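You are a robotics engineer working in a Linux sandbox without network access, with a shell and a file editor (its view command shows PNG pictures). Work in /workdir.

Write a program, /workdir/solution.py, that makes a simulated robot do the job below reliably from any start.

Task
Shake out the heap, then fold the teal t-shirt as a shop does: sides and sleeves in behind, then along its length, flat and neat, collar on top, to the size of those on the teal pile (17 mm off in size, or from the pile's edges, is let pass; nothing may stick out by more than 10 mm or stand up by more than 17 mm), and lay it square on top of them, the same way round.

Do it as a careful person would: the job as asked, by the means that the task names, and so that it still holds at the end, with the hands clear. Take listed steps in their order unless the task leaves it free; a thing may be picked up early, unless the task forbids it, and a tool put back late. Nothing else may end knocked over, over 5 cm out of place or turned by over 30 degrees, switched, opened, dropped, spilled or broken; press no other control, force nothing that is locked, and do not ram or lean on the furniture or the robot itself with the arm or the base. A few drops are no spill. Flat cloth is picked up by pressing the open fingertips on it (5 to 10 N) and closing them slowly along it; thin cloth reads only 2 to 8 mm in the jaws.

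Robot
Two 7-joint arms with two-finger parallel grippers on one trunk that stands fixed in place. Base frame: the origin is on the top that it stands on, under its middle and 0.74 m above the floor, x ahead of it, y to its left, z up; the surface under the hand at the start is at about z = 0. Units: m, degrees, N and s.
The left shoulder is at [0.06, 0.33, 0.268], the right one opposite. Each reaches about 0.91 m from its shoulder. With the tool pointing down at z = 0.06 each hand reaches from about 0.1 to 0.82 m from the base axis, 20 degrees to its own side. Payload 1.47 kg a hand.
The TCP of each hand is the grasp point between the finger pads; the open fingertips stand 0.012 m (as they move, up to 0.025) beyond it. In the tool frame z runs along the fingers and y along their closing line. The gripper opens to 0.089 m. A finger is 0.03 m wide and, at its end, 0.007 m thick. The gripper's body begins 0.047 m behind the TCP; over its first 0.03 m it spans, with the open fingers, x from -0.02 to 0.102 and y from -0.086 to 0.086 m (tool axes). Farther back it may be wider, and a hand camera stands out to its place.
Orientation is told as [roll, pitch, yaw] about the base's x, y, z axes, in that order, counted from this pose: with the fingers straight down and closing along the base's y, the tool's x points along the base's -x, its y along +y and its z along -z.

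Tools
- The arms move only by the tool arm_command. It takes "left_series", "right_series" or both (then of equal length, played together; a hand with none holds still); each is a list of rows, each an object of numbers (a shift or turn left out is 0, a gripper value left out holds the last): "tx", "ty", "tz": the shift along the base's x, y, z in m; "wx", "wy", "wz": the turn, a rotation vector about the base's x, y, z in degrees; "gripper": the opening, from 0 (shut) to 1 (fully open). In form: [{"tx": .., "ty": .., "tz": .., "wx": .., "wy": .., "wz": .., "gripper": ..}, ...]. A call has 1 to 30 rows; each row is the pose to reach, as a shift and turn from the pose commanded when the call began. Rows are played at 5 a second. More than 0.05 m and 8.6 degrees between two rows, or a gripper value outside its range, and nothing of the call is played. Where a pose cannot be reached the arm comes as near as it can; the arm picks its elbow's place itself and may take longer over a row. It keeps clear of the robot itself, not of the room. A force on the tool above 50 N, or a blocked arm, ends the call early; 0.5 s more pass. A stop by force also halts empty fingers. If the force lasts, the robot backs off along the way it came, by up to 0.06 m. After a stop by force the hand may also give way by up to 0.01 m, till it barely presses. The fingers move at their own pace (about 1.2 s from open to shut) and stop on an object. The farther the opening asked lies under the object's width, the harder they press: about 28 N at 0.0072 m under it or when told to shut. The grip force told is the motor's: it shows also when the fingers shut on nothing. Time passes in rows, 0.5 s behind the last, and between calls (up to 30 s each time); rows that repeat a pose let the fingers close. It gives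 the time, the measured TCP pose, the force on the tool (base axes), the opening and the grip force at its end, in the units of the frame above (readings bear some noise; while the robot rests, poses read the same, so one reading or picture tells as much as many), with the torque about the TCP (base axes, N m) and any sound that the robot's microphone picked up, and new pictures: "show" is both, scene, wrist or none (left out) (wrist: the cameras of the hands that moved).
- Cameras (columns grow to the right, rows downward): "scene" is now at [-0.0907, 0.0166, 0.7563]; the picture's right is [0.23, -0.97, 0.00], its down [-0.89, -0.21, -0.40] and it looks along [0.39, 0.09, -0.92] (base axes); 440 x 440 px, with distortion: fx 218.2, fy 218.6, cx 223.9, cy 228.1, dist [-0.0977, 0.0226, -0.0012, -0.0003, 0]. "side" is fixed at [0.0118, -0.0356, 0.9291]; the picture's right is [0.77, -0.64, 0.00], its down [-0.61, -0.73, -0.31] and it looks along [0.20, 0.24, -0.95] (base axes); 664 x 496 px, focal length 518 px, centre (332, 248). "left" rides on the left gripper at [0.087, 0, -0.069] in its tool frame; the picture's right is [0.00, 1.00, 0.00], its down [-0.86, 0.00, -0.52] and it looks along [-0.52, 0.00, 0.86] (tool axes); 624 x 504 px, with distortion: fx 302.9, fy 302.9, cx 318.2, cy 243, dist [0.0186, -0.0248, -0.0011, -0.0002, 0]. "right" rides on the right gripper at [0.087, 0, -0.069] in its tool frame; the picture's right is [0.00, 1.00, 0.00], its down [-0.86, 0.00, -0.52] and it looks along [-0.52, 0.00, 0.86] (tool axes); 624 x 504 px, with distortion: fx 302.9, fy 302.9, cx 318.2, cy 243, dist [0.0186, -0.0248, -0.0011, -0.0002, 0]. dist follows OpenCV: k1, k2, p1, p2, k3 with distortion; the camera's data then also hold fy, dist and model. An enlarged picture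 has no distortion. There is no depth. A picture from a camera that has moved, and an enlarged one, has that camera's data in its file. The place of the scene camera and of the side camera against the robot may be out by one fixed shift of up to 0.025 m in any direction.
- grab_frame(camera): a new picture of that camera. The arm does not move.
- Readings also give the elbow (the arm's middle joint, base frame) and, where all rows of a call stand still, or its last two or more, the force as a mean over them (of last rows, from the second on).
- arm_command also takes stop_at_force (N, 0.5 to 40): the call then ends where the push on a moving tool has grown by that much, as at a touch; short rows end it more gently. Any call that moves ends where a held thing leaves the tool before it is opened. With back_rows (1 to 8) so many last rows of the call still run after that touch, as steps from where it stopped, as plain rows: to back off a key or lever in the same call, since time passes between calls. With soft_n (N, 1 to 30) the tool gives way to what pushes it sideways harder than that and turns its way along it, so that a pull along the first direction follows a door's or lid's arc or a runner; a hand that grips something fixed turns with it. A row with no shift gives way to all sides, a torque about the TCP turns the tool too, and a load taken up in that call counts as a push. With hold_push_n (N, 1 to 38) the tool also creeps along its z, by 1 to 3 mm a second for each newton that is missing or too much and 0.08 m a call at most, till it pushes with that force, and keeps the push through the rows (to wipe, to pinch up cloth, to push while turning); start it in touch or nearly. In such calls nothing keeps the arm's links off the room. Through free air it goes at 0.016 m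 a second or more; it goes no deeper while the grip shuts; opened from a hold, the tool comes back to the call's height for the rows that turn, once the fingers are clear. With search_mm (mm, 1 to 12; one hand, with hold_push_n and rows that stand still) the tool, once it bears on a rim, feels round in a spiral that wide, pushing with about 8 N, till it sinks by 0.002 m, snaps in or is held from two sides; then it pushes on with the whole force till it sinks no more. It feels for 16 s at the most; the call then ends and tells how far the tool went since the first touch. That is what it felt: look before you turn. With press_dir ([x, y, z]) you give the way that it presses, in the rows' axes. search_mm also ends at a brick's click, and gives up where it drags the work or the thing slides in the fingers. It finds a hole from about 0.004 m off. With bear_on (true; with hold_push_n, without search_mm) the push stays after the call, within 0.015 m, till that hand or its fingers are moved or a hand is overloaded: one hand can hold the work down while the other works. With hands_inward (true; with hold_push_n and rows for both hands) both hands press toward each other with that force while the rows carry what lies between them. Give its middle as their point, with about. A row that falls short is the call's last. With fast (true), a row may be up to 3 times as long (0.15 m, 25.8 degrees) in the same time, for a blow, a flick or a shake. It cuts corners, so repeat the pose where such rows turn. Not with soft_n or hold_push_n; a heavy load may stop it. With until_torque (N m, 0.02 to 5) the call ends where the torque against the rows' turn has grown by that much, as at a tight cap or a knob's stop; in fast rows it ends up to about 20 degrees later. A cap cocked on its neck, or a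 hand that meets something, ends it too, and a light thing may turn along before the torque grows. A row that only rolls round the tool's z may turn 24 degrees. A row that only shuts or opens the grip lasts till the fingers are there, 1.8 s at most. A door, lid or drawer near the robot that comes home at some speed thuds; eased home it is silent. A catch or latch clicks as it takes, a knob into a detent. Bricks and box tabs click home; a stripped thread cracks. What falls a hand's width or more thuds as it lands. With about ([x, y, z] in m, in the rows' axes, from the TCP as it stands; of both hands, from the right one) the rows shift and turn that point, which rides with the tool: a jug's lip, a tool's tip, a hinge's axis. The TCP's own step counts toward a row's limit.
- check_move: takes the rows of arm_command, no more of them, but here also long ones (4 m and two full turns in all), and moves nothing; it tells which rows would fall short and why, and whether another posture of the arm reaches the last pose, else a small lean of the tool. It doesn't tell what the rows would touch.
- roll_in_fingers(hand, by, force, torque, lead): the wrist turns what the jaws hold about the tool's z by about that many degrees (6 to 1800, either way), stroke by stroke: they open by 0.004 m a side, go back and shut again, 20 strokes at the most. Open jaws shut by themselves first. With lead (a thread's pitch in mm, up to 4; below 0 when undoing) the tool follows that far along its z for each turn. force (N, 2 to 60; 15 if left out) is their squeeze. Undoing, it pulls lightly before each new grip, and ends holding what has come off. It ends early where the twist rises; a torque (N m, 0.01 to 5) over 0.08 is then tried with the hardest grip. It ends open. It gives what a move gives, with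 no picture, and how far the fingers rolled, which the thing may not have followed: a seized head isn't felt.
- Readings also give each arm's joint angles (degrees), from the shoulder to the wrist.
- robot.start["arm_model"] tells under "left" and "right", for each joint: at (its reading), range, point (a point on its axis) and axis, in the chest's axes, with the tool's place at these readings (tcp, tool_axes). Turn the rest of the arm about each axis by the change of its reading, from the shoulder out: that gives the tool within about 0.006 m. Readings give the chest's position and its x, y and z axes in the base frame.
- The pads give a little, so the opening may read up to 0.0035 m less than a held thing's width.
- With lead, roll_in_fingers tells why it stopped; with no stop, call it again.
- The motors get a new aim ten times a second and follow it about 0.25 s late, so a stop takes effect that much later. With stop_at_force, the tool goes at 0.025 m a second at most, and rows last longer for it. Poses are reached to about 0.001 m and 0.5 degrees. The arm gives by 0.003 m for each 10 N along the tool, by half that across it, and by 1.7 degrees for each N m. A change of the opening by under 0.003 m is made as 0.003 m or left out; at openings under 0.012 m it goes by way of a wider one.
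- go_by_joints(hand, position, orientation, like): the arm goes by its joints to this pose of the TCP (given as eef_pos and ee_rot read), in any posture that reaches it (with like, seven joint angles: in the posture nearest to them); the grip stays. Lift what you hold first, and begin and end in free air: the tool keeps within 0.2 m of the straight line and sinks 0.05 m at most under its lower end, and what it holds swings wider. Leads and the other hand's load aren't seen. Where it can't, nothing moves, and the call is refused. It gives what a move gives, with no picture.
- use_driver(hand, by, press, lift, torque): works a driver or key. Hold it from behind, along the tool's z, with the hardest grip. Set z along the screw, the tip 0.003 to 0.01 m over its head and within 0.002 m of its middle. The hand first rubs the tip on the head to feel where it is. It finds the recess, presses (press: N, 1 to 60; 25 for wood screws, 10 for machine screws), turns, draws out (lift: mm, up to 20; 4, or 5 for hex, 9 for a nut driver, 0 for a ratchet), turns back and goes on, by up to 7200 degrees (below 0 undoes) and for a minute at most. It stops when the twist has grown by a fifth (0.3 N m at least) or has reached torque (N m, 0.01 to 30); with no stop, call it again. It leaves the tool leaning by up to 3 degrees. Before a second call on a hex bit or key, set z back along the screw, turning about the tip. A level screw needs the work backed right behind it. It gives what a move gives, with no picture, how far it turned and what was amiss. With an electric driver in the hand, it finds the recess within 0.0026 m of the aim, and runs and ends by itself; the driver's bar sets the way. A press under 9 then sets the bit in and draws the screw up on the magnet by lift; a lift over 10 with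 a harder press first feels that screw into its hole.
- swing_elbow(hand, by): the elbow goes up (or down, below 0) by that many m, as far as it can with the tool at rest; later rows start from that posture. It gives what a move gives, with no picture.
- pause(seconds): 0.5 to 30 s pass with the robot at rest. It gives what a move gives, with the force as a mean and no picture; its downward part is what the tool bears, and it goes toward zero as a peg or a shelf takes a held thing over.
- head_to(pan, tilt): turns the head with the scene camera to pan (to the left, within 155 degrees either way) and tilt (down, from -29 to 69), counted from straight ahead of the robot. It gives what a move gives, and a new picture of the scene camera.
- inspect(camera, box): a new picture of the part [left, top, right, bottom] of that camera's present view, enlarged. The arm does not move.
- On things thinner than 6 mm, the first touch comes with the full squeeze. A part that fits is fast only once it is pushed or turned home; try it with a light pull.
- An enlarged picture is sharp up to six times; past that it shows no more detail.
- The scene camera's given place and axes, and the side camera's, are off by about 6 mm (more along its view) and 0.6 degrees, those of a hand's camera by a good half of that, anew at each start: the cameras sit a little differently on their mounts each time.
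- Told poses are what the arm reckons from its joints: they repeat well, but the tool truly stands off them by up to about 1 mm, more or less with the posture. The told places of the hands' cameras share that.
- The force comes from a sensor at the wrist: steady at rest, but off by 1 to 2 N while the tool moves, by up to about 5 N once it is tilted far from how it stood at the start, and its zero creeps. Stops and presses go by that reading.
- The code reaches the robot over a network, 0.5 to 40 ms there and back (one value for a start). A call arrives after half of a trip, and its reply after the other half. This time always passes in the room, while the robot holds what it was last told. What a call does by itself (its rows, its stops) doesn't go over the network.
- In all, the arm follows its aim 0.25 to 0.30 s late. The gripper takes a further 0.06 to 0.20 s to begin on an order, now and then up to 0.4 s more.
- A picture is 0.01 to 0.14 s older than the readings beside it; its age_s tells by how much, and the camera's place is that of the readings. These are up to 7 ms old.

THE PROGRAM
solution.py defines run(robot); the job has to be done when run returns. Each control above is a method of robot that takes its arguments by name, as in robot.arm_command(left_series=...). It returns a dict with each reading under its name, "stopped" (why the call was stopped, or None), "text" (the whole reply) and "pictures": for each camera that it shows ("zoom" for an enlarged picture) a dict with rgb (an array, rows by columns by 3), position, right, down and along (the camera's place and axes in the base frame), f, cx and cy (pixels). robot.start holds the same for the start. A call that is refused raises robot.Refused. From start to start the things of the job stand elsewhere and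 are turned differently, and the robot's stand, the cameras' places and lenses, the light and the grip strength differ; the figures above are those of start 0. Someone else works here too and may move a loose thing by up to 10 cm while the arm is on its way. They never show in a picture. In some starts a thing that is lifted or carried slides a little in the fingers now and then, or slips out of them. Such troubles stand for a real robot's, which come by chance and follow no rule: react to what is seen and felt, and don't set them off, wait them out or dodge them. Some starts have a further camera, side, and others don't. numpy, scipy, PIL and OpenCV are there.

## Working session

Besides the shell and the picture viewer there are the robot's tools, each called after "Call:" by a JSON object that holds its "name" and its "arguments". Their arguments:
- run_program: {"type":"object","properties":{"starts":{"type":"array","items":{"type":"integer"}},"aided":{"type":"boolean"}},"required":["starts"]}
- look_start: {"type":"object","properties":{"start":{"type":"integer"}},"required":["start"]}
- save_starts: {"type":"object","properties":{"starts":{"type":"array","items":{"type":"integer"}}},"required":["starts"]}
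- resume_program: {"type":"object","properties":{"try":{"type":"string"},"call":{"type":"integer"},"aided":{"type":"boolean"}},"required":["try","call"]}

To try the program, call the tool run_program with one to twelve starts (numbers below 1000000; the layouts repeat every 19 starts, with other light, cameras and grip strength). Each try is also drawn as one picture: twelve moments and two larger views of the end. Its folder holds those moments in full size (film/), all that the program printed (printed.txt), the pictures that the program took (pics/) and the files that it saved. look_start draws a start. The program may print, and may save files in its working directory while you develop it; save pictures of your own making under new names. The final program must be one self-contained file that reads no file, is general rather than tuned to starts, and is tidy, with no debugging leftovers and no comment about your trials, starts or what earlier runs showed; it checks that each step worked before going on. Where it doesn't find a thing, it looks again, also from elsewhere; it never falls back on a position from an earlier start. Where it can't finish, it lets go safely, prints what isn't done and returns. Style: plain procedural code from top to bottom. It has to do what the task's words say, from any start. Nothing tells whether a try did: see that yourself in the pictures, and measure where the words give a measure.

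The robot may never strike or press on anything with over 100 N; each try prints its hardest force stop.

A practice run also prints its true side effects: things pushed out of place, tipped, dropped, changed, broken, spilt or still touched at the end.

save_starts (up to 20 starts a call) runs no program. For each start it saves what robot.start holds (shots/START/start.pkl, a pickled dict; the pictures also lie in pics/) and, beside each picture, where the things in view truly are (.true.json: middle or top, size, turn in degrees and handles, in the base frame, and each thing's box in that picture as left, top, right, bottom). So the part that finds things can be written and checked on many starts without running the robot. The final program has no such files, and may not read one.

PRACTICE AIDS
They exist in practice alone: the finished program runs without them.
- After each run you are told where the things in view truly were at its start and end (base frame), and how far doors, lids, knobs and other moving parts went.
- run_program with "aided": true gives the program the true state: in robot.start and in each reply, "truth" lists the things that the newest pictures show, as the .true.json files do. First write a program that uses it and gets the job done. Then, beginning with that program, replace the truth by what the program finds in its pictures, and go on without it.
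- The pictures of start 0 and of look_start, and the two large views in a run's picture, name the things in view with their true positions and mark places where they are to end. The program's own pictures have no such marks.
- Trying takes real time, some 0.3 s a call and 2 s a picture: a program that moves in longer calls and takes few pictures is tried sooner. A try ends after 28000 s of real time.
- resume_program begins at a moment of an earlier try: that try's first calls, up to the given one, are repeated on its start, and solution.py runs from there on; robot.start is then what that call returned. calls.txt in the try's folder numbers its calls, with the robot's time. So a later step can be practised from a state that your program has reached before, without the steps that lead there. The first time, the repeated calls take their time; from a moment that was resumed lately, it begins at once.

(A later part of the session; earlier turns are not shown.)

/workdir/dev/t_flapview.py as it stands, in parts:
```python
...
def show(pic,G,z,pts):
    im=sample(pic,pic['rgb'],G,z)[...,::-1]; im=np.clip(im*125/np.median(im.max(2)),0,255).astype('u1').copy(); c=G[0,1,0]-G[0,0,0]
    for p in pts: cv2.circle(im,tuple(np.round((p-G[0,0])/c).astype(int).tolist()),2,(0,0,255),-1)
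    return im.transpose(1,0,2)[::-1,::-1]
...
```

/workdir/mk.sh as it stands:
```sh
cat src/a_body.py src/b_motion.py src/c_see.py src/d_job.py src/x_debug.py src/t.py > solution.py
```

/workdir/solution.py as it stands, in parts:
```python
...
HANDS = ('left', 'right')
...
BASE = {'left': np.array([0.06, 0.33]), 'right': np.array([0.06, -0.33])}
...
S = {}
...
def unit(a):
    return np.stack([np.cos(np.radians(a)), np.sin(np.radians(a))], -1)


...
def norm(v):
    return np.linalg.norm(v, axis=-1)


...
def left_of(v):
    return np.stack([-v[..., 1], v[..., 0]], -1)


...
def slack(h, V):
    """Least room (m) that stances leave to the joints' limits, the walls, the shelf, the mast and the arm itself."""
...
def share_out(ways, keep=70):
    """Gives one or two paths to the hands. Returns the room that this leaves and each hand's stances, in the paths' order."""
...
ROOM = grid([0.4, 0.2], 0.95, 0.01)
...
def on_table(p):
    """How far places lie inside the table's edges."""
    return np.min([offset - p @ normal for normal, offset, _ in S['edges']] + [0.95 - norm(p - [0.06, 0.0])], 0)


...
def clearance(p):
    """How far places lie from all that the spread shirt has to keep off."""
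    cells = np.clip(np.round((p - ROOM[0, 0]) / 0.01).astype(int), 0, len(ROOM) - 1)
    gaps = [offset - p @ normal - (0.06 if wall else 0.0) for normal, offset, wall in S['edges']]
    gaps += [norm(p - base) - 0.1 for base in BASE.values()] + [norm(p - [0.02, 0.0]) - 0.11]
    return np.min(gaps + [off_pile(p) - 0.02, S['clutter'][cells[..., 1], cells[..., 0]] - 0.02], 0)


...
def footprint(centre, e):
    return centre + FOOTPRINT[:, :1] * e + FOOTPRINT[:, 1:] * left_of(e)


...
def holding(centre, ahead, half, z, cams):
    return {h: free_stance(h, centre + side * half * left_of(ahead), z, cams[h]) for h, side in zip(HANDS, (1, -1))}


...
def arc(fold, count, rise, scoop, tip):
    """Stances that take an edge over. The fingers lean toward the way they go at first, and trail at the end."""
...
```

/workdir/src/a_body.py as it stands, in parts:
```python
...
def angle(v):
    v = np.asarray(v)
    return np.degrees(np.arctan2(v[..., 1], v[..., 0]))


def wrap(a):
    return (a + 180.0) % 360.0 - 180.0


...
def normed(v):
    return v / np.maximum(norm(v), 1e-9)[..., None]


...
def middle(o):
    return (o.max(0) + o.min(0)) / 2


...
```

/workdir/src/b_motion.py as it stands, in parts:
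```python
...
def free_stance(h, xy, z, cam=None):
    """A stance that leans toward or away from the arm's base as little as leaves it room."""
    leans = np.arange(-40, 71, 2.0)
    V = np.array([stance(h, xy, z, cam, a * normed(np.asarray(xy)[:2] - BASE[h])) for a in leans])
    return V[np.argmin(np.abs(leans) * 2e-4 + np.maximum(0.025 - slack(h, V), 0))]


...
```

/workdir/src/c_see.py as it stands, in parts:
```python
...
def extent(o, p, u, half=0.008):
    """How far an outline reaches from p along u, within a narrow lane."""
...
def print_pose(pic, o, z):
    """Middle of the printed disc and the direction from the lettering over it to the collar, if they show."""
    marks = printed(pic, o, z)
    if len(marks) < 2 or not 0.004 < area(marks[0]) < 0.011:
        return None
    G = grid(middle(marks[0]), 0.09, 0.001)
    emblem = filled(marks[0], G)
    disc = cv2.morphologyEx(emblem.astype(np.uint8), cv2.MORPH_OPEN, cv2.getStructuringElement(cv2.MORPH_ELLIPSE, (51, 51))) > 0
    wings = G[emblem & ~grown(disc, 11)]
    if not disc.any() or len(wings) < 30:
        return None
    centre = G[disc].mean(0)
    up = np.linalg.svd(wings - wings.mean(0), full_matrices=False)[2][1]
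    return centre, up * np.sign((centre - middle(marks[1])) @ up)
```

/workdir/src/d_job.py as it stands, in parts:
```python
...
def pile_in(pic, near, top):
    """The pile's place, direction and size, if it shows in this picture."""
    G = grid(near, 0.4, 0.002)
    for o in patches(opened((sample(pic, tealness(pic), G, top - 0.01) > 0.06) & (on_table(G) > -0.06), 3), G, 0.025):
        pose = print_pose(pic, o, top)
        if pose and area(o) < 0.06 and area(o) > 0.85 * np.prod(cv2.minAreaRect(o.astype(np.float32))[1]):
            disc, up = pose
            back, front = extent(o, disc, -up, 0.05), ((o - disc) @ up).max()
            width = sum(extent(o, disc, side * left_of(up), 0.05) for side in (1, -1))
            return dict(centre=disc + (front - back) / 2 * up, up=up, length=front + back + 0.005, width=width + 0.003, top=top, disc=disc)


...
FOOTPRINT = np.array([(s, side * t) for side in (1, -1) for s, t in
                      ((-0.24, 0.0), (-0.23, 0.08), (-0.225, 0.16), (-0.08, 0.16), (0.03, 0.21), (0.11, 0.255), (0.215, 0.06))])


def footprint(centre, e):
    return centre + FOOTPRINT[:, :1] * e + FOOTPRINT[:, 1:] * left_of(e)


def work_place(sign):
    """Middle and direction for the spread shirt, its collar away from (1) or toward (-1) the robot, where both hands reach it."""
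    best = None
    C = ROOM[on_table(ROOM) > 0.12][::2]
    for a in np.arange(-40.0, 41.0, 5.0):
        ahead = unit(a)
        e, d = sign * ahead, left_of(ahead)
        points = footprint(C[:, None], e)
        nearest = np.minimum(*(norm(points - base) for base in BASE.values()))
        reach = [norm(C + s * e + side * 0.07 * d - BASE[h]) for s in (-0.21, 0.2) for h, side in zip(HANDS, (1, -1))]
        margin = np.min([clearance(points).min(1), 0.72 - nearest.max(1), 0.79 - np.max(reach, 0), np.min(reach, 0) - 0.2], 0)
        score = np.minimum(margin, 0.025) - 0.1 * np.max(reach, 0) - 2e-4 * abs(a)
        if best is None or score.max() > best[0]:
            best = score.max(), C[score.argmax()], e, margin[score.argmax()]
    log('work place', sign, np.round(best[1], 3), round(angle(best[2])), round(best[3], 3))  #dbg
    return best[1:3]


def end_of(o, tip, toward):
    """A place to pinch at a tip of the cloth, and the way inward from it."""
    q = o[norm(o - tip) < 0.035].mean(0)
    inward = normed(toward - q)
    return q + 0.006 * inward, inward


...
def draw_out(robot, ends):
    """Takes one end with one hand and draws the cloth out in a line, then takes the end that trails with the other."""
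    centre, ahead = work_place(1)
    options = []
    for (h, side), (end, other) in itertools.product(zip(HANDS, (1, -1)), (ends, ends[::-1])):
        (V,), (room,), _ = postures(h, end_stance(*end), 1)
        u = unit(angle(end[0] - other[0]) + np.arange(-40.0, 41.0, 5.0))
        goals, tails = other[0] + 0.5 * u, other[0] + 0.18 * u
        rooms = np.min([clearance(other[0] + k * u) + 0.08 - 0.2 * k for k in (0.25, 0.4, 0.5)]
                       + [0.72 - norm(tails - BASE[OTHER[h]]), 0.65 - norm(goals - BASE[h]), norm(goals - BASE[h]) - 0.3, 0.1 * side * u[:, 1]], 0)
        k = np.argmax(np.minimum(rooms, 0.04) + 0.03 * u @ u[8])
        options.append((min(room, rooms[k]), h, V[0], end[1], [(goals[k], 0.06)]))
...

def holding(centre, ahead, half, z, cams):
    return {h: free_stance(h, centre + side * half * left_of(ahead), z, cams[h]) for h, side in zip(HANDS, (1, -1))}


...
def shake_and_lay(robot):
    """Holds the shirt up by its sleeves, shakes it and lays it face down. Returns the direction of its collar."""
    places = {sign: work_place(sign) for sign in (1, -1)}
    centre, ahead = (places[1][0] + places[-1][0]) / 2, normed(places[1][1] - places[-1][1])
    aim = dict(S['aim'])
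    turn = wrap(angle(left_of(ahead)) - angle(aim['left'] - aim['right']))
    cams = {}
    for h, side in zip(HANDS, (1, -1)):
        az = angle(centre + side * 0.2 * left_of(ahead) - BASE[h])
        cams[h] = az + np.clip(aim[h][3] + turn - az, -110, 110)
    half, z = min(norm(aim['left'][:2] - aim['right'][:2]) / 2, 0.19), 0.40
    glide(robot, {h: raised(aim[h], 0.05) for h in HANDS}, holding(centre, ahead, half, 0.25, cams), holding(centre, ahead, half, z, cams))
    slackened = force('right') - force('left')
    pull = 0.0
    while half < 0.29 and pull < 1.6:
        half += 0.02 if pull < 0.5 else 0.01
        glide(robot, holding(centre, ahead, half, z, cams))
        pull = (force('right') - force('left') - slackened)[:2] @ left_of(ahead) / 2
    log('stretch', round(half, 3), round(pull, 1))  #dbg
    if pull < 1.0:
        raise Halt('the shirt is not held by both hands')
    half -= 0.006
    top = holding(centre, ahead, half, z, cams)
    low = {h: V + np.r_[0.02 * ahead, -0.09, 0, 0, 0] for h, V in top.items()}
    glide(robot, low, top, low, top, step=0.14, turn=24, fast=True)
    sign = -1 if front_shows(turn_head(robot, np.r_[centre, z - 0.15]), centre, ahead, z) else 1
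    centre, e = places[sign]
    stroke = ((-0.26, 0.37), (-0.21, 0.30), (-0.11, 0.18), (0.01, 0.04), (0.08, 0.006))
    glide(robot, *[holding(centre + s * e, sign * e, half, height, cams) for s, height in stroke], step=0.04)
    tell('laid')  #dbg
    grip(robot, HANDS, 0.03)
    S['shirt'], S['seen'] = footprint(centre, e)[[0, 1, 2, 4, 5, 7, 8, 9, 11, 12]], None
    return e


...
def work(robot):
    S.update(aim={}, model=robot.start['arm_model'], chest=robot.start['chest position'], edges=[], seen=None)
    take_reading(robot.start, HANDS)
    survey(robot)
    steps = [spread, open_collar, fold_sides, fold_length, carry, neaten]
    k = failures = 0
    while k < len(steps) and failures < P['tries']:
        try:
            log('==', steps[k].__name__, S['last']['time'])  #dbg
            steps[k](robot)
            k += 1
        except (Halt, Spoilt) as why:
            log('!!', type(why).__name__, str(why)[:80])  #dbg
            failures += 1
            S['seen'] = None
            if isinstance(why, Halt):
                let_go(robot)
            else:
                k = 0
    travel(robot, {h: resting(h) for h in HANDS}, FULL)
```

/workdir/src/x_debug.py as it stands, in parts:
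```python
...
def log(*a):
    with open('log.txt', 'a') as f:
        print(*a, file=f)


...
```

```bash
cd /workdir && cat > dev/t_place.py <<'E'
import sys,time,numpy as np
g={}; exec(open('/workdir/solution.py').read(),g); globals().update(g)
fam,sign=sys.argv[1],int(sys.argv[2])
S['edges']=[(unit(a),o,w) for a,o,w in(((0,.73,True),(180,.08,False),(-90,.46,True)) if fam=='A' else((45,1.05,True),(135,.41,True),(-135,.35,True),(-45,.4,False)))]
S['clutter']=np.ones(ROOM.shape[:2])
S['pile']=dict(centre=np.array([.135,.52]),up=unit(0),length=.225,width=.185) if fam=='A' else dict(centre=np.array([.264,-.012]),up=unit(154),length=.225,width=.185)
def rooms(c,e):
    d=left_of(e); m=c-.225*e; P_=lambda s,t:m+s*e+t*d
    R=lambda folds,**k:share_out([arc(f,5,k.get('rise',.45),k.get('scoop',0),0) for f in folds],keep=30)[0]
    out=[R([(P_(.25,k*.09),P_(.418,k*.09),d,.004) for k in(1,-1)],rise=.35)]
    out+=[R([(P_(.02,k*.155),P_(.02,k*.03),e,.008),(P_(.32,k*.235),P_(.32,-k*.05),e,.01)]) for k in(1,-1)]
    out+=[R([(P_(.004,k*.06),P_(.37,k*.06),d,.016) for k in(1,-1)],rise=.6,scoop=6)]
    ahead=sign*e
    out+=[min(slack(h,V) for s,z in((-0.26,0.37),(-0.11,0.18),(0.08,0.006)) for h,V in holding(c+s*e,ahead,.235,z,{h:None for h in HANDS}).items())]
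    return np.array(out)
res=[]
for a in range(-40,41,10):
    e=sign*unit(a)
    C=ROOM[::3,::3].reshape(-1,2); C=C[(norm(C-[.06,0])<.62)&(C[:,0]>.3)&(on_table(C)>.15)]
    cl=clearance(footprint(C[:,None],e)).min(1); C,cl=C[cl>0],cl[cl>0]
    k=np.argsort(np.maximum(*(norm(C-b) for b in BASE.values())))[:14]
    for c,x in zip(C[k],cl[k]): res.append((a,c,x,rooms(c,e)))
res.sort(key=lambda r:-(min(r[3][[0,3,4]].min(),r[2]+.01)+.3*r[3].min()+.1*r[3].mean()))
for a,c,x,r in res[:14]: print(fam,sign,a,np.round(c,2),round(x,3),np.round(r,3))
E
(python3 dev/t_place.py A 1; python3 dev/t_place.py A -1) > /tmp/pa.txt & (python3 dev/t_place.py B 1; python3 dev/t_place.py B -1) > /tmp/pb.txt; wait; cat /tmp/pa.txt /tmp/pb.txt
```

```text
A 1 30 [0.44 0.  ] 0.007 [0.025 0.03  0.016 0.023 0.017]
A 1 30 [0.41 0.06] 0.034 [0.026 0.03  0.03  0.023 0.016]
A 1 30 [ 0.44 -0.03] 0.007 [0.021 0.03  0.016 0.023 0.016]
A 1 30 [0.41 0.03] 0.018 [0.03  0.03  0.029 0.023 0.013]
A 1 30 [0.44 0.03] 0.007 [0.013 0.03  0.02  0.023 0.02 ]
A 1 30 [ 0.44 -0.06] 0.007 [0.016 0.03  0.017 0.024 0.011]
A 1 -30 [ 0.41 -0.06] 0.034 [0.026 0.03  0.03  0.009 0.016]
A 1 20 [0.44 0.  ] 0.007 [0.02  0.03  0.023 0.006 0.02 ]
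A 1 30 [ 0.41 -0.03] 0.005 [0.03  0.03  0.029 0.022 0.005]
A 1 -30 [0.44 0.06] 0.007 [0.016 0.017 0.03  0.024 0.005]
A 1 30 [0.41 0.  ] 0.008 [0.03  0.03  0.029 0.022 0.004]
A 1 30 [ 0.41 -0.06] 0.01 [0.03  0.03  0.029 0.024 0.002]
A 1 30 [0.38 0.06] 0.011 [0.03  0.03  0.03  0.007 0.002]
A 1 40 [0.41 0.06] 0.011 [0.005 0.03  0.03  0.014 0.002]
A -1 -30 [0.35 0.09] 0.021 [0.027 0.03  0.03  0.023 0.025]
A -1 30 [ 0.35 -0.06] 0.041 [0.025 0.03  0.03  0.023 0.025]
A -1 -30 [0.35 0.06] 0.041 [0.025 0.03  0.03  0.023 0.025]
A -1 40 [ 0.35 -0.03] 0.015 [0.03  0.03  0.03  0.023 0.022]
A -1 -30 [0.35 0.03] 0.032 [0.021 0.03  0.029 0.023 0.025]
A -1 30 [ 0.35 -0.03] 0.032 [0.021 0.029 0.03  0.023 0.025]
A -1 30 [0.35 0.  ] 0.017 [0.02  0.029 0.03  0.023 0.025]
A -1 40 [0.32 0.  ] 0.024 [0.024 0.03  0.03  0.023 0.02 ]
A -1 20 [0.38 0.09] 0.024 [0.023 0.03  0.03  0.019 0.02 ]
A -1 30 [ 0.35 -0.09] 0.021 [0.018 0.03  0.03  0.023 0.026]
A -1 -20 [ 0.38 -0.06] 0.024 [0.017 0.03  0.03  0.018 0.018]
A -1 -20 [ 0.38 -0.03] 0.024 [0.015 0.03  0.03  0.023 0.018]
A -1 -40 [0.35 0.03] 0.015 [0.03  0.03  0.03  0.014 0.022]
A -1 40 [0.35 0.  ] 0.039 [0.03  0.03  0.03  0.014 0.022]
B 1 -10 [0.47 0.27] 0.015 [ 0.03  -0.298  0.03   0.024  0.025]
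B 1 0 [0.47 0.3 ] 0.016 [ 0.01  -0.268  0.03   0.024  0.026]
B 1 -10 [0.44 0.27] 0.005 [ 0.03  -0.293  0.03   0.024  0.026]
B 1 0 [0.44 0.3 ] 0.003 [ 0.03  -0.267  0.03   0.007  0.022]
B 1 0 [0.44 0.33] 0.03 [ 0.016 -0.297  0.03   0.023  0.025]
B 1 -10 [0.47 0.3 ] 0.042 [ 0.03  -0.328  0.03   0.024  0.026]
B 1 -10 [0.41 0.27] 0.011 [ 0.03  -0.288  0.03   0.011  0.026]
B 1 -10 [0.5 0.3] 0.022 [ 0.03  -0.332  0.03   0.024  0.026]
B 1 -20 [0.47 0.27] 0.026 [ 0.03  -0.341  0.03   0.03   0.026]
B 1 0 [0.41 0.33] 0.01 [ 0.03  -0.296  0.03   0.01   0.022]
B 1 -10 [0.44 0.3 ] 0.029 [ 0.03  -0.323  0.03   0.019  0.026]
B 1 -10 [0.5  0.27] 0.001 [ 0.03  -0.303  0.03   0.024  0.026]
B 1 -20 [0.5  0.27] 0.017 [ 0.03  -0.351  0.03   0.03   0.026]
B 1 -10 [0.47 0.33] 0.065 [ 0.03  -0.357  0.021  0.029  0.025]
B -1 -40 [0.41 0.27] 0.008 [ 0.006  0.03  -0.321  0.03   0.025]
B -1 -40 [0.44 0.27] 0.001 [ 0.024  0.03  -0.339  0.014  0.031]
B -1 -40 [0.47 0.27] 0.01 [ 0.03   0.024 -0.358  0.014  0.032]
B -1 -40 [0.47 0.3 ] 0.037 [ 0.029  0.002 -0.381  0.02   0.033]
B -1 -30 [0.47 0.3 ] 0.012 [ 0.03  -0.007 -0.391  0.03   0.03 ]
B -1 -40 [0.44 0.3 ] 0.024 [ 0.01   0.02  -0.363  0.014  0.032]
B -1 -20 [0.47 0.33] 0.02 [ 0.03  -0.235 -0.416  0.03   0.027]
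B -1 -20 [0.44 0.33] 0.007 [ 0.027 -0.019 -0.401  0.03   0.026]
B -1 -30 [0.47 0.33] 0.038 [ 0.029 -0.231 -0.415  0.03   0.026]
B -1 -30 [0.41 0.3 ] 0.001 [-0.002  0.024 -0.357  0.03   0.025]
B -1 -30 [0.44 0.33] 0.025 [ 0.011 -0.014 -0.399  0.03   0.025]
B -1 -20 [0.47 0.36] 0.047 [ 0.03  -0.26  -0.441  0.026  0.03 ]
B -1 -40 [0.41 0.3 ] 0.035 [-0.012  0.03  -0.344  0.03   0.029]
B -1 -20 [0.44 0.36] 0.034 [ 0.018 -0.244 -0.427  0.03   0.029]
```

```bash
cd /workdir && python3 - <<'E'
p='src/d_job.py'
s=open(p).read()
a=s.index("def work_place(sign):"); b=s.index("def end_of(")
s=s[:a]+'''def working_room(centre, e, sign):
    """How well the hands can lay the shirt out at this place and make its folds there."""
    d = left_of(e)
    def room(*folds):
        ways = [arc((centre + s0 * e + t0 * d, centre + s1 * e + t1 * d, along, 0.01), 3, 0.5, 0, 0) for s0, t0, s1, t1, along in folds]
        return max(share_out(ways, keep=20)[0], -0.02)
    needed = [room(*[(0.02, t, 0.2, t, d) for t in (0.09, -0.09)]), room(*[(-0.22, t, 0.15, t, d) for t in (0.06, -0.06)])]
    needed += [slack(h, V) for s, z in STROKE[::4] for h, V in holding(centre + s * e, sign * e, 0.235, z).items()]
    sides = [room((-0.2, 0.155 * k, -0.2, 0.03 * k, e), (0.1, 0.235 * k, 0.1, -0.05 * k, e)) for k in (1, -1)]
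    return min(needed) + 0.2 * sum(sides)


def work_place(sign):
    """Middle and direction for the spread shirt, its collar away from (1) or toward (-1) the robot."""
    if sign not in S['places']:
        C = ROOM[::2, ::2][(on_table(ROOM) > 0.12)[::2, ::2]]
        usual = angle(work_place(1)[1]) if sign < 0 else 0.0
        options = []
        for a in np.arange(-40.0, 41.0, 10.0):
            e = sign * unit(a)
            reach = [norm(C + s * unit(a) + side * 0.07 * unit(a + 90) - BASE[h]) for s in (-0.21, 0.2) for h, side in zip(HANDS, (1, -1))]
            clear = np.minimum(clearance(footprint(C[:, None], e)).min(1), 0.025)
            score = np.minimum.reduce([clear, 0.79 - np.max(reach, 0), np.min(reach, 0) - 0.22]) - 0.1 * np.max(reach, 0)
            for _ in range(2):
                k = score.argmax()
                options.append((working_room(C[k], e, sign) + clear[k] - 1e-4 * abs(a - usual), C[k], e))
                score[norm(C - C[k]) < 0.035] = -1
        best = max(options, key=lambda option: option[0])
        log('work place', sign, np.round(best[1], 3), round(angle(best[2])), round(best[0], 3))  #dbg
        S['places'][sign] = best[1:]
    return S['places'][sign]


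'''+s[b:]
s=s.replace('''def footprint(centre, e):''','''STROKE = ((-0.25, 0.36), (-0.21, 0.30), (-0.11, 0.18), (0.01, 0.04), (0.08, 0.006))      # way and height of the hands as they lay it


def footprint(centre, e):''').replace("0.215, 0.06))])\n\n\nSTROKE","0.215, 0.06))])\nSTROKE")
s=s.replace('''def holding(centre, ahead, half, z, cams):
    return {h: free_stance(h, centre + side * half * left_of(ahead), z, cams[h]) for h, side in zip(HANDS, (1, -1))}''','''def holding(centre, ahead, half, z, cams=(None, None)):
    return {h: free_stance(h, centre + side * half * left_of(ahead), z, cam) for h, side, cam in zip(HANDS, (1, -1), cams)}''')
s=s.replace('''    places = {sign: work_place(sign) for sign in (1, -1)}
    centre, ahead = (places[1][0] + places[-1][0]) / 2, normed(places[1][1] - places[-1][1])
''','''    centre, ahead = work_place(1)
''')
s=s.replace('''    cams = {}
    for h, side in zip(HANDS, (1, -1)):
        az = angle(centre + side * 0.2 * left_of(ahead) - BASE[h])
        cams[h] = az + np.clip(aim[h][3] + turn - az, -110, 110)
''','''    cams = []
    for h, side in zip(HANDS, (1, -1)):
        az = angle(centre + side * 0.2 * left_of(ahead) - BASE[h])
        cams.append(az + np.clip(aim[h][3] + turn - az, -100, 100))
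''')
s=s.replace('''    centre, e = places[sign]
    stroke = ((-0.26, 0.37), (-0.21, 0.30), (-0.11, 0.18), (0.01, 0.04), (0.08, 0.006))
''','''    centre, e = work_place(sign)
    cams = [cam + wrap(angle(sign * e) - angle(ahead)) for cam in cams]
''').replace("for s, height in stroke]","for s, height in STROKE]")
s=s.replace("edges=[], seen=None)","edges=[], seen=None, places={})")
s=s.replace('''            disc, up = pose
            back, front''','''            disc, up = pose
            up = up * np.sign(extent(o, disc, up, 0.05) - extent(o, disc, -up, 0.05))
            back, front''')
open(p,'w').write(s)
p='src/c_see.py'
s=open(p).read()
s=s.replace('"""Middle of the printed disc and the direction from the lettering over it to the collar, if they show."""','"""Middle of the printed disc and the direction across the wings in it, if they show."""')
s=s.replace("if len(marks) < 2 or not 0.004","if not marks or not 0.004")
s=s.replace('''    centre = G[disc].mean(0)
    up = np.linalg.svd(wings - wings.mean(0), full_matrices=False)[2][1]
    return centre, up * np.sign((centre - middle(marks[1])) @ up)''','''    return G[disc].mean(0), np.linalg.svd(wings - wings.mean(0), full_matrices=False)[2][1]''')
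open(p,'w').write(s)
E
sh mk.sh; for a in "12 -1" "3 1" "1 1" "2 -1"; do echo "#### $a"; python3 dev/fake.py $a | cut -c1-200 | grep -v "press\|^pinched\|^over\|^laid\|^pile\|^relief"; done
```

```text
#### 12 -1
shirt [array([0.19, 0.08]), array([0.22, 0.64])] [np.False_, np.False_] 24 [0.355 0.805]
== spread 11.1
both ends: room -0.028 {'right': [0.07, -0.01, 0.0, 38.11, -31.47, -24.68], 'left': [0.24, 0.13, 0.0, 38.58, -7.82, -6.24]}
work place 1 [0.41 0.05] 30 0.044
draw left [0.465 0.303] 0.03 1
stretch 0.235 2.8
work place -1 [0.37 0.07] -150 0.052
== open_collar 50.9
first -150 width 0.322 lengths [0.33 0.33] [0.409 0.41 ] dark [0.064, 0.061] text 0 area 0.1173
turn over: room 0.024 {'right': ([0.394, -0.019, 0.001, -60.0, -5.0, 8.66], [0.25, -0.104, 0.004, -60.0, -20.0, 34.641]), 'left': ([0.304, 0.137, 0.001, -60.0, -5.0, 8.66], [0.16, 0.052, 0.004, -60.0,
      ROOM [0.003 0.027 0.024] 61.80000000000001 ['work', 'open_collar', 'turn', 'turn_over', 'glide']
== fold_sides 63.7
      ROOM [0.003 0.027 0.024] 63.70000000000001 ['see_shirt', 'look', 'look_from_above', 'travel', 'glide']
open -150 width 0.322 lengths [0.409 0.408] 0.431 sleeves [0.248 0.25 ] area 0.1453
turn over: room 0.03 {'left': ([0.629, 0.041, 0.001, -150.0, -0.0, 0.0], [0.566, 0.15, 0.008, -150.0, -0.0, 0.0]), 'right': ([0.414, -0.175, 0.001, 30.0, 0.0, 0.0], [0.271, 0.072, 0.01, 30.0, 0.0, 0.0
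side 0.091 [-0.001, -0.001, -0.001, -0.001, -0.001] -0.0
turn over: room 0.03 {'left': ([0.475, 0.308, 0.001, 30.0, -8.66, -5.0], [0.537, 0.201, 0.008, 30.0, -8.66, -5.0]), 'right': ([0.18, 0.231, 0.001, 30.0, -25.981, -15.0], [0.323, -0.016, 0.01, 30.0, -8
side 0.092 [np.float64(-0.002), np.float64(-0.002), np.float64(-0.001), np.float64(-0.001), np.float64(-0.002)] -0.0
== fold_length 103.5
strip widths [0.18 0.18 0.18 0.18 0.18] length 0.432
turn over: room 0.0 {'right': ([0.596, 0.131, 0.001, -60.0, -20.196, 22.981], [0.288, -0.046, 0.016, -60.0, -15.0, 25.981]), 'left': ([0.536, 0.235, 0.001, -60.0, -5.196, -3.0], [0.228, 0.058, 0.016, 
turn over: room 0.03 {'left': ([0.566, 0.183, 0.001, -60.0, -5.196, -3.0], [0.258, 0.006, 0.016, -60.0, 0.0, -0.0])}
== carry 114.2
packet 0.244 0.181 fill 0.939 -150.0
   carry option left 1 -60 271 [ 0.05  0.07  0.11  0.15  0.15  0.16  0.13  0.11  0.11  0.11  0.08  0.05
  0.03  0.03  0.01 -0.05  0.    0.03]
   carry option left -1 120 91 [-0.01 -0.01 -0.03 -0.04 -0.04 -0.02  0.01  0.04  0.06  0.09  0.12  0.15
  0.12  0.11  0.07  0.    0.    0.03]
   carry option right 1 -60 271 [ 0.07  0.06  0.06  0.03  0.01  0.01  0.03  0.02 -0.01 -0.06 -0.12 -0.18
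 -0.23 -0.21 -0.18 -0.15 -0.15 -0.15]
   carry option right -1 120 91 [ 0.07  0.09  0.06  0.03  0.01  0.01  0.04  0.05 -0.01 -0.06 -0.12 -0.18
 -0.23 -0.21 -0.18 -0.15 -0.15 -0.15]
   travel room -0.008 2
      ROOM [-0.008  0.048  0.323] 121.60000000000002 ['work', 'carry', 'carry', 'travel', 'glide']
   travel room -0.008 2
      ROOM [-0.008  0.048  0.323] 125.70000000000002 ['carry', 'carry', 'pinch', 'travel', 'glide']
      ROOM [-0.008  0.048  0.321] 128.10000000000002 ['run', 'work', 'carry', 'carry', 'pinch']
      ROOM [-0.044  0.048  0.25 ] 128.8 ['run', 'work', 'carry', 'carry', 'glide']
      ROOM [-0.006  0.048  0.286] 136.20000000000002 ['run', 'work', 'carry', 'carry', 'glide']
down t 140.9 | l [0.018, 0.528, 0.07] F0.0 gap 0.005 q[54, -47, -31, 131, -22, 90, -148]
== neaten 143.2
end t 166.5 | l [0.377, 0.513, 0.225] F0.0 gap 0.089 q[54, -47, -31, 131, -22, 90, -148] | r [0.425, -0.349, 0.225] F0.0 gap 0.089 q[7, 14, 30, 90, -7, 77, -141]
 calls 72 cpu 12.196028709
#### 3 1
shirt [array([0.16, 0.05]), array([0.02, 0.53])] [np.False_, np.False_] 0 
== spread 12.3
both ends: room -0.027 {'right': [0.07, -0.01, 0.0, 37.62, -31.68, -24.42], 'left': [0.25, 0.13, 0.0, 36.71, -8.02, -5.98]}
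work place 1 [0.41 0.05] 30 0.044
draw left [0.473 0.296] 0.03 1
stretch 0.235 2.7
      ROOM [-0.048  0.017  0.282] 47.10000000000001 ['work', 'spread', 'lay', 'shake_and_lay', 'glide']
== open_collar 52.7
first 30 width 0.322 lengths [0.331 0.331] [0.411 0.411] dark [0.064, 0.06] text 0 area 0.1174
turn over: room 0.03 {'left': ([0.385, 0.14, 0.001, -60.0, 0.0, 0.0], [0.531, 0.225, 0.004, -60.0, 0.0, 0.0]), 'right': ([0.475, -0.016, 0.001, -60.0, -10.0, 17.321], [0.621, 0.069, 0.004, -60.0, -10.
== fold_sides 66.1
open 30 width 0.322 lengths [0.409 0.408] 0.431 sleeves [0.248 0.25 ] area 0.1454
turn over: room 0.03 {'right': ([0.151, 0.079, 0.001, 30.0, 0.0, 0.0], [0.214, -0.03, 0.008, 30.0, 0.0, 0.0]), 'left': ([0.366, 0.295, 0.001, 30.0, 0.0, 0.0], [0.508, 0.048, 0.01, 30.0, 0.0, 0.0])}
side 0.091 [-0.001, -0.001, -0.002, -0.001, -0.001] -0.001
turn over: room 0.03 {'left': ([0.305, -0.188, 0.001, -150.0, -0.0, 0.0], [0.244, -0.082, 0.008, -150.0, -0.0, 0.0]), 'right': ([0.6, -0.111, 0.001, 30.0, 0.0, 0.0], [0.458, 0.135, 0.01, 30.0, 0.0, 0.
side 0.093 [np.float64(-0.002), np.float64(-0.002), np.float64(-0.002), np.float64(-0.002), np.float64(-0.002)] -0.001
== fold_length 98.2
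strip widths [0.181 0.18  0.181 0.18  0.18 ] length 0.432
turn over: room 0.023 {'left': ([0.184, -0.011, 0.001, -60.0, 5.196, 3.0], [0.494, 0.168, 0.016, -60.0, 0.0, 0.0]), 'right': ([0.244, -0.115, 0.001, -60.0, -14.804, 37.641], [0.554, 0.064, 0.016, -60.
== carry 109.3
packet 0.243 0.181 fill 0.939 30.0
   carry option left 1 120 266 [-0.02 -0.02 -0.01  0.01  0.01  0.07  0.07  0.08  0.09  0.12  0.13  0.08
  0.02  0.01 -0.01 -0.02  0.03  0.06]
   carry option left -1 -60 86 [0.05 0.07 0.12 0.14 0.08 0.08 0.07 0.08 0.09 0.12 0.15 0.12 0.08 0.07
 0.01 0.01 0.03 0.07]
   carry option right 1 120 266 [ 0.06  0.08  0.09  0.04  0.01 -0.01 -0.04 -0.06 -0.09 -0.11 -0.14 -0.17
 -0.19 -0.17 -0.15 -0.13 -0.15 -0.17]
   carry option right -1 -60 86 [ 0.06  0.07  0.07  0.04  0.01 -0.01 -0.04 -0.06 -0.09 -0.11 -0.14 -0.17
 -0.19 -0.17 -0.15 -0.13 -0.15 -0.17]
      ROOM [-0.025  0.048  0.263] 133.1 ['run', 'work', 'carry', 'carry', 'glide']
down t 137.8 | l [-0.028, 0.515, 0.07] F0.0 gap 0.005 q[-57, -37, 39, 127, 22, 83, 152]
== neaten 140.1
end t 164.4 | l [0.377, 0.513, 0.225] F0.0 gap 0.089 q[-57, -37, 39, 127, 22, 83, 152] | r [0.425, -0.349, 0.225] F0.0 gap 0.089 q[27, 4, 9, 94, 0, 81, -142]
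 calls 71 cpu 8.722067427999999
#### 1 1
shirt [array([ 0.29, -0.02]), array([0.51, 0.27])] [np.True_, np.False_] 0 
== spread 12.9
both ends: room -0.004 {'right': [0.38, 0.32, 0.0, -20.62, 18.72, -7.04], 'left': [0.58, 0.25, 0.0, -20.2, 0.0, 0.0]}
work place 1 [0.47 0.27] -20 0.047
draw left [0.552 0.496] 0.01 4
stretch 0.24 3.0
      ROOM [-0.002  0.026  0.071] 38.20000000000001 ['work', 'spread', 'lay', 'shake_and_lay', 'glide']
== open_collar 43.4
first -20 width 0.321 lengths [0.33  0.329] [0.41  0.409] dark [0.055, 0.068] text 0 area 0.1167
turn over: room 0.03 {'left': ([0.523, 0.348, 0.001, 70.0, 0.0, 0.0], [0.681, 0.289, 0.004, 70.0, 0.0, 0.0]), 'right': ([0.461, 0.179, 0.001, 70.0, 6.84, 18.794], [0.62, 0.12, 0.004, 70.0, 6.84, 18.79
== fold_sides 57.0
open -20 width 0.321 lengths [0.407 0.409] 0.431 sleeves [0.248 0.25 ] area 0.1453
turn over: room -0.341 {'right': ([0.325, 0.487, 0.001, 160.0, -0.0, 0.0], [0.283, 0.37, 0.008, 160.0, -0.0, 0.0]), 'left': ([0.629, 0.462, 0.001, -20.0, 0.0, -0.0], [0.532, 0.194, 0.01, -20.0, 0.0, -
turn over: room 0.03 {'left': ([0.325, 0.487, 0.001, -20.0, -18.794, 6.84], [0.283, 0.37, 0.008, -20.0, -18.794, 6.84])}
turn over: room 0.03 {'left': ([0.629, 0.462, 0.001, -20.0, 0.0, -0.0], [0.532, 0.194, 0.01, -20.0, 0.0, -0.0])}
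side 0.092 [-0.002, -0.002, -0.002, -0.002, -0.002] -0.0
turn over: room 0.03 {'right': ([0.222, 0.197, 0.001, -20.0, 0.0, 0.0], [0.263, 0.31, 0.008, -20.0, 0.0, 0.0]), 'left': ([0.471, 0.021, 0.001, -20.0, 9.397, -3.42], [0.567, 0.285, 0.01, -20.0, 9.397, 
side 0.094 [np.float64(-0.001), np.float64(-0.001), np.float64(-0.001), np.float64(-0.001), np.float64(-0.001)] -0.0
== fold_length 102.4
strip widths [0.182 0.182 0.182 0.182 0.182] length 0.43
turn over: room 0.027 {'left': ([0.278, 0.403, 0.001, 70.0, -4.622, -30.243], [0.608, 0.283, 0.016, 70.0, -10.261, -28.191]), 'right': ([0.238, 0.29, 0.001, 70.0, 12.479, 16.742], [0.566, 0.171, 0.016
== carry 114.7
packet 0.245 0.182 fill 0.944 -20.0
   carry option left 1 70 65 [0.04 0.06 0.06 0.09 0.09 0.07 0.06 0.05 0.03 0.02 0.01 0.02 0.02 0.02
 0.03 0.06 0.07 0.07]
   carry option left -1 -110 -115 [0.04 0.06 0.06 0.08 0.08 0.07 0.06 0.05 0.03 0.02 0.01 0.02 0.03 0.04
 0.04 0.07 0.12 0.08]
   carry option right 1 70 65 [ 0.   -0.   -0.03 -0.08 -0.11 -0.07 -0.03  0.01  0.05  0.07  0.03  0.01
  0.01  0.02  0.03  0.05  0.07  0.08]
   carry option right -1 -110 -115 [-0.03 -0.03 -0.03 -0.08 -0.11 -0.07 -0.03  0.01  0.05  0.07  0.03  0.01
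 -0.03 -0.03 -0.05 -0.01  0.03  0.04]
down t 141.5 | l [0.37, -0.062, 0.07] F0.0 gap 0.005 q[-48, -41, 27, 131, 17, 86, 151]
== neaten 143.8
end t 175.7 | l [0.377, 0.513, 0.225] F0.0 gap 0.089 q[-48, -41, 27, 131, 17, 86, 151] | r [0.425, -0.349, 0.225] F0.0 gap 0.089 q[46, 5, 3, 98, 0, 76, -130]
 calls 74 cpu 9.663543083
#### 2 -1
shirt [array([ 0.25, -0.11]), array([0.5, 0.3])] [np.True_, np.False_] 0 
== spread 11.7
both ends: room -0.002 {'right': [0.38, 0.32, 0.0, -20.44, 18.74, -6.99], 'left': [0.59, 0.24, 0.0, -20.03, 0.0, 0.0]}
work place 1 [0.47 0.27] -20 0.048
draw left [0.552 0.496] 0.01 4
stretch 0.24 3.0
work place -1 [0.45 0.31] 160 0.048
== open_collar 43.0
first 160 width 0.321 lengths [0.33  0.329] [0.41  0.409] dark [0.059, 0.065] text 0 area 0.1167
turn over: room 0.03 {'right': ([0.397, 0.232, 0.001, 70.0, 0.0, 0.0], [0.239, 0.291, 0.004, 70.0, 0.0, 0.0]), 'left': ([0.459, 0.401, 0.001, 70.0, -6.84, -18.794], [0.3, 0.46, 0.004, 70.0, -6.84, -18
== fold_sides 56.2
open 160 width 0.321 lengths [0.407 0.408] 0.431 sleeves [0.247 0.249] area 0.1452
turn over: room -0.009 {'right': ([0.595, 0.093, 0.001, -20.0, 0.0, 0.0], [0.637, 0.21, 0.008, -20.0, 46.985, -17.101]), 'left': ([0.291, 0.119, 0.001, -20.0, 0.0, 0.0], [0.388, 0.385, 0.01, -20.0, 0.
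turn over: room 0.03 {'left': ([0.595, 0.093, 0.001, -20.0, 0.0, 0.0], [0.637, 0.21, 0.008, -20.0, 0.0, 0.0])}
turn over: room 0.03 {'left': ([0.291, 0.119, 0.001, -20.0, 0.0, 0.0], [0.388, 0.385, 0.01, -20.0, 0.0, 0.0])}
side 0.092 [-0.002, -0.001, -0.002, -0.002, -0.002] -0.001
turn over: room -0.387 {'right': ([0.699, 0.383, 0.001, -20.0, 46.985, -17.101], [0.657, 0.269, 0.008, -20.0, 0.0, -0.0]), 'left': ([0.449, 0.56, 0.001, -20.0, 0.0, -0.0], [0.352, 0.293, 0.01, -20.0, 
turn over: room 0.03 {'left': ([0.699, 0.383, 0.001, -20.0, 0.0, -0.0], [0.657, 0.269, 0.008, -20.0, 0.0, -0.0])}
turn over: room 0.03 {'left': ([0.449, 0.56, 0.001, -20.0, 0.0, -0.0], [0.352, 0.293, 0.01, -20.0, 0.0, -0.0])}
side 0.093 [np.float64(-0.001), np.float64(-0.001), np.float64(-0.001), np.float64(-0.001), np.float64(-0.001)] -0.0
== fold_length 104.9
strip widths [0.182 0.182 0.182 0.182 0.182] length 0.43
turn over: room 0.03 {'right': ([0.642, 0.177, 0.001, 70.0, 4.622, 30.243], [0.311, 0.297, 0.016, 70.0, 6.84, 18.794]), 'left': ([0.682, 0.29, 0.001, 70.0, -12.479, -16.742], [0.353, 0.41, 0.016, 70.0
== carry 118.6
packet 0.244 0.181 fill 0.946 160.0
   carry option left 1 -110 60 [0.05 0.07 0.06 0.05 0.04 0.03 0.03 0.03 0.02 0.02 0.02 0.01 0.01 0.01
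 0.03 0.05 0.06 0.03]
   carry option left -1 70 -120 [0.05 0.07 0.06 0.05 0.04 0.03 0.03 0.03 0.02 0.02 0.02 0.01 0.01 0.01
 0.05 0.1  0.08 0.03]
   carry option right 1 -110 60 [-0.04 -0.04 -0.04 -0.06 -0.08 -0.04  0.01  0.05  0.05  0.02  0.01  0.01
 -0.01 -0.01 -0.04 -0.01  0.06  0.07]
   carry option right -1 70 -120 [-0.04 -0.04 -0.04 -0.06 -0.08 -0.04  0.01  0.05  0.05  0.02  0.01  0.
 -0.02 -0.02 -0.04 -0.01  0.04  0.05]
down t 148.5 | l [0.323, -0.155, 0.07] F0.0 gap 0.005 q[-57, -31, 19, 122, 10, 88, 139]
      ROOM [-0.002  0.042  0.005] 148.50000000000003 ['run', 'work', 'carry', 'carry', 'glide']
== neaten 150.8
end t 182.3 | l [0.377, 0.513, 0.225] F0.0 gap 0.089 q[-57, -31, 19, 122, 10, 88, 139] | r [0.425, -0.349, 0.225] F0.0 gap 0.089 q[42, 18, 4, 87, -1, 74, -133]
 calls 80 cpu 10.130470070000001
```

```bash
cd /workdir && for s in 12 13 14 3; do grep -h -A4 "^len\|^flap room" runs/009_start$s/log.txt | grep -v "press\|truth" | cut -c1-250; echo; done; cat runs/011_start13/log.txt | cut -c1-220; grep -n "def carry" -A32 runs/011_start13/solution.py | cut -c1-200
```

```text
flap room 0.007 {'left': ([-89.0, 0.0, -0.0], [-89.0, 0.0, -0.0]), 'right': ([-89.0, -0.0, 10.0], [-89.0, -0.0, 10.0])}
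pinched t 66.1 real 488 | l [0.433, 0.079, 0.029] F[0.8, 0.2, 3.8] gap 0.0029 q[53, 17, -18, 133, 11, 30, -62] | r [0.436, -0.079, 0.031] F[-1.2, 0.0, 4.8] gap 0.0043 q[-9, 19, 38, 137, -8, 23, 124]
--
len room 0.008 {'left': ([90.0, 0.0, 0.0], [90.0, 0.0, 0.0]), 'right': ([-90.0, -0.0, 10.0], [-90.0, -0.0, 10.0])}
pinched t 137.0 real 803 | l [0.602, 0.102, 0.028] F[-1.8, 0.0, 4.4] gap 0.0003 q[26, 37, -4, 99, 4, 43, 110] | r [0.602, -0.006, 0.031] F[-1.5, 0.4, 4.6] gap 0.002 q[20, 42, 10, 92, 2, 41, 115]

flap room 0.024 {'left': ([88.0, 0.0, 0.0], [88.0, 0.0, 0.0]), 'right': ([-92.0, -0.0, 0.0], [-92.0, -0.0, 0.0])}
pinched t 65.1 real 486 | l [0.449, 0.104, 0.03] F[1.0, -0.5, 4.9] gap 0.0036 q[25, 16, 4, 133, -2, 29, 120] | r [0.442, -0.066, 0.029] F[0.7, -0.6, 4.6] gap 0.0023 q[10, 20, 23, 129, -15, 32, 138]
--
len room 0.006 {'left': ([84.0, -2.0, -20.0], [84.0, -2.0, -20.0]), 'right': ([84.0, 2.0, 20.0], [84.0, 2.0, 20.0])}
pinched t 135.3 real 810 | l [0.263, 0.113, 0.032] F[1.0, -0.7, 7.0] gap 0.0027 q[50, -8, -3, 167, 64, 16, 69] | r [0.252, 0.007, 0.032] F[0.6, 0.3, 4.2] gap 0.0032 q[35, 6, 31, 153, 66, 2, -83]

flap room 0.03 {'left': ([87.0, 0.0, 0.0], [87.0, 0.0, 0.0]), 'right': ([-93.0, -0.0, 0.0], [-93.0, -0.0, 0.0])}
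pinched t 66.8 real 509 | l [0.44, 0.095, 0.029] F[-0.5, -0.6, 4.5] gap 0.0036 q[26, 16, 4, 134, -2, 29, 120] | r [0.433, -0.073, 0.03] F[-0.1, 0.4, 5.2] gap 0.0056 q[9, 18, 24, 132, -15, 31, 138]
--
len room 0.009 {'left': ([86.0, 0.0, 0.0], [86.0, 0.0, 0.0]), 'right': ([-94.0, 1.0, 10.0], [-94.0, -0.0, 0.0])}

flap room 0.024 {'left': ([84.0, 0.0, 0.0], [84.0, 0.0, 0.0]), 'right': ([-96.0, -0.0, 0.0], [-96.0, -0.0, 0.0])}
pinched t 68.5 real 543 | l [0.443, 0.078, 0.03] F[-0.4, -0.6, 3.6] gap 0.0032 q[27, 17, 5, 131, -3, 30, 119] | r [0.425, -0.09, 0.029] F[0.3, 0.6, 2.6] gap 0.0 q[0, 17, 32, 135, -18, 30, 142]
over t 71.5 real 572 | l [0.638, 0.074, 0.03] F[-0.6, -0.8, 3.6] gap 0.0032 q[21, 44, 2, 85, -2, 49, 109] | r [0.62, -0.094, 0.029] F[-0.3, 0.2, 0.1] gap 0.0 q[2, 43, 24, 92, -22, 48, 131]
--
len room 0.006 {'left': ([82.0, -3.0, -20.0], [82.0, -3.0, -20.0]), 'right': ([82.0, 3.0, 20.0], [82.0, 3.0, 20.0])}
pinched t 131.9 real 839 | l [0.267, 0.098, 0.033] F[1.1, -0.4, 5.3] gap 0.0024 q[50, -6, -1, 165, 64, 16, 69] | r [0.251, -0.008, 0.032] F[0.6, 0.2, 3.1] gap 0.0032 q[26, 5, 40, 155, 69, 1, -85]
over t 136.8 real 882 | l [0.632, 0.051, 0.044] F[-0.1, -0.3, 1.5] gap 0.0024 q[25, 42, -6, 89, 32, 48, 81] | r [0.617, -0.056, 0.044] F[-0.3, -0.1, 0.2] gap 0.0032 q[7, 38, 17, 101, 13, 33, -73]

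   travel room -0.012 2
    truth {'centre': [0.558, 0.017, 0.013], 'corners': [[0.463, -0.062, 0.008], [0.633, -0.083, 0.008], [0.672, 0.089, 0.013], [0.473, 0.113, 0.022]], 'top_z': 0.042, 'own_corners': [[0.664, 0.002, 0.009], [0.668, 0.032,
    pile [0.101, 0.552, 0.031] -75.0
    truth {'centre': [0.558, 0.017, 0.013], 'corners': [[0.463, -0.062, 0.008], [0.633, -0.083, 0.008], [0.672, 0.089, 0.013], [0.473, 0.113, 0.022]], 'top_z': 0.042, 'own_corners': [[0.664, 0.002, 0.009], [0.668, 0.032,
package 0.208 0.181 353.9114685058594
carry lean -15.0 0.040320061164526105
   press {'left': (np.float64(0.7), np.float64(0.007))}
   press {'left': (np.float64(3.2), np.float64(0.0038))}
   press {'left': (np.float64(4.4), np.float64(0.0021))}
   press {'left': (np.float64(4.9), np.float64(0.0012))}
pinched t 168.5 real 43 | l [0.472, 0.027, 0.03] F[0.4, -0.4, 7.1] gap 0.0057 q[67, 29, -32, 118, 25, 38, -77]
lifted t 173.2 real 68 | l [0.634, 0.012, 0.313] F[0.2, 0.4, -1.2] gap 0.0053 q[23, 54, 28, 22, -23, 105, -62]
    truth {'centre': [0.638, 0.017, 0.198], 'corners': [[0.583, -0.044, 0.094], [0.651, -0.063, 0.272], [0.695, 0.076, 0.129], [0.634, 0.102, 0.13]], 'top_z': 0.309, 'own_corners': [[0.665, -0.025, 0.079], [0.648, 0.048,
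top [  0.22254981   0.58456917   0.29967524 105.           0.
   0.        ] 0.11078968291378803
above t 179.8 real 98 | l [0.222, 0.584, 0.325] F[0.5, 0.2, -0.7] gap 0.0044 q[-61, -34, 3, 132, 1, 82, 45]
slack [0.11  0.07  0.036 0.025 0.04 ]
down t 183.8 real 118 | l [0.019, 0.522, 0.08] F[1.2, -0.1, 0.9] gap 0.0044 q[-75, -32, -52, 166, -5, 57, -9]
   travel room -0.009 2
    truth {'centre': [0.11, 0.534, 0.062], 'corners': [[0.034, 0.592, 0.054], [0.027, 0.442, 0.057], [0.231, 0.479, 0.032], [0.194, 0.636, 0.054]], 'top_z': 0.087, 'own_corners': [[0.144, 0.581, 0.043], [0.172, 0.527, 0.
    pile [0.101, 0.552, 0.031] -75.0
end t 189.9 real 135 | l [0.105, 0.571, 0.274] F[0.1, 0.3, -0.8] gap 0.0888 q[-68, -60, -7, 156, -8, 72, 8] | r [0.424, -0.361, 0.225] F[-0.2, 0.4, -0.1] gap 0.0884 q[2, -24, -6, 142, -3, 56, 3]
647:def carry(robot, o, e, P, yaw, gap=0.05, inset=0.002, tip=0.0, push=6.0, wipe=0.02, ahead=0.0):
648-    F, e, L = package(o, e); c = unit(yaw + 90)
649-    G = P - (L / 2 - 0.022) * c
650-    side = 1 if abs(wrap(yaw + 180 - angle(G - BASE['left']))) < 90 else -1
651-    cam1 = yaw + 90 + 90 * side; cam0 = angle(-e) + 90 * side
652-    leans = np.arange(0, -41, -5.)
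653-    ends = np.array([stance('left', G, 0.052, cam1, a * unit(cam1) + tip * c) for a in leans])
654-    k = np.argmin(-leans * 2e-4 + np.maximum(0.02 - slack('left', ends), 0)); end = ends[k]; lean = leans[k]
655-    log('carry lean', lean, slack('left', end))
656-    V = stance('left', F + inset * e, 0.009, cam0)
657-    pinch(robot, {'left': V}, gap, push); closeup(robot, 'left', 'carry_a')
658-    up = [V + np.r_[e * L * a, L * b, 0, 0, 0] for a, b in ((0.05, 0.2), (0.3, 0.62), (0.7, 1.0), (0.8, 1.35))]
659-    glide(robot, *[{'left': U} for U in up], step=0.035); tell('lifted', ['left'])
660-    pic = snap(robot, 'scene')['pictures']['scene']; save('hang', pic['rgb'][..., ::-1])
661-    top = free_stance('left', G + (L + ahead) * c, 0.042 + L + 0.05, cam1); log('top', top, slack('left', top))
662-    glide(robot, *[{'left': U} for U in round_base('left', S['aim']['left'], top, np.linspace(0, 1, 5)[1:])], step=0.035); tell('above', ['left'])
663-    top = S['aim']['left']; end[3] = top[3] + wrap(end[3] - top[3])
664-    way = []
665-    for a, b in ((0.0, 1.0), (0.2, 0.8), (0.55, 0.42), (0.85, 0.12), (1, 0)):
666-        U = top + a * (end - top); U[2] = end[2] + b * (L - 0.015); way.append(U)
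667-    log('slack', np.round(slack('left', np.array(way)), 3))
668-    glide(robot, *[{'left': U} for U in way], step=0.025); tell('down', ['left']); closeup(robot, 'left', 'carry_b')
669-    drop = 0.018 * np.sin(np.radians(tip))
670-    glide(robot, {'left': raised(end, drop), 'gap': 0.036, 'rows': 4}); closeup(robot, 'left', 'carry_c')
671-    back = np.r_[-c, 0, 0, 0, 0]
672-    glide(robot, {'left': raised(end + wipe * back, drop + 0.004), 'rows': 3}); closeup(robot, 'left', 'carry_d')
673-    glide(robot, {'left': raised(end + (wipe + 0.005) * back, 0.06)})
674-    return pile_view(robot, P, 'piled')
675-
676-
677-def trial(robot):
678-    begin(robot)
679-    t = [x for x in robot.start['truth'] if x['name'] == 'teal t-shirt'][0]
```

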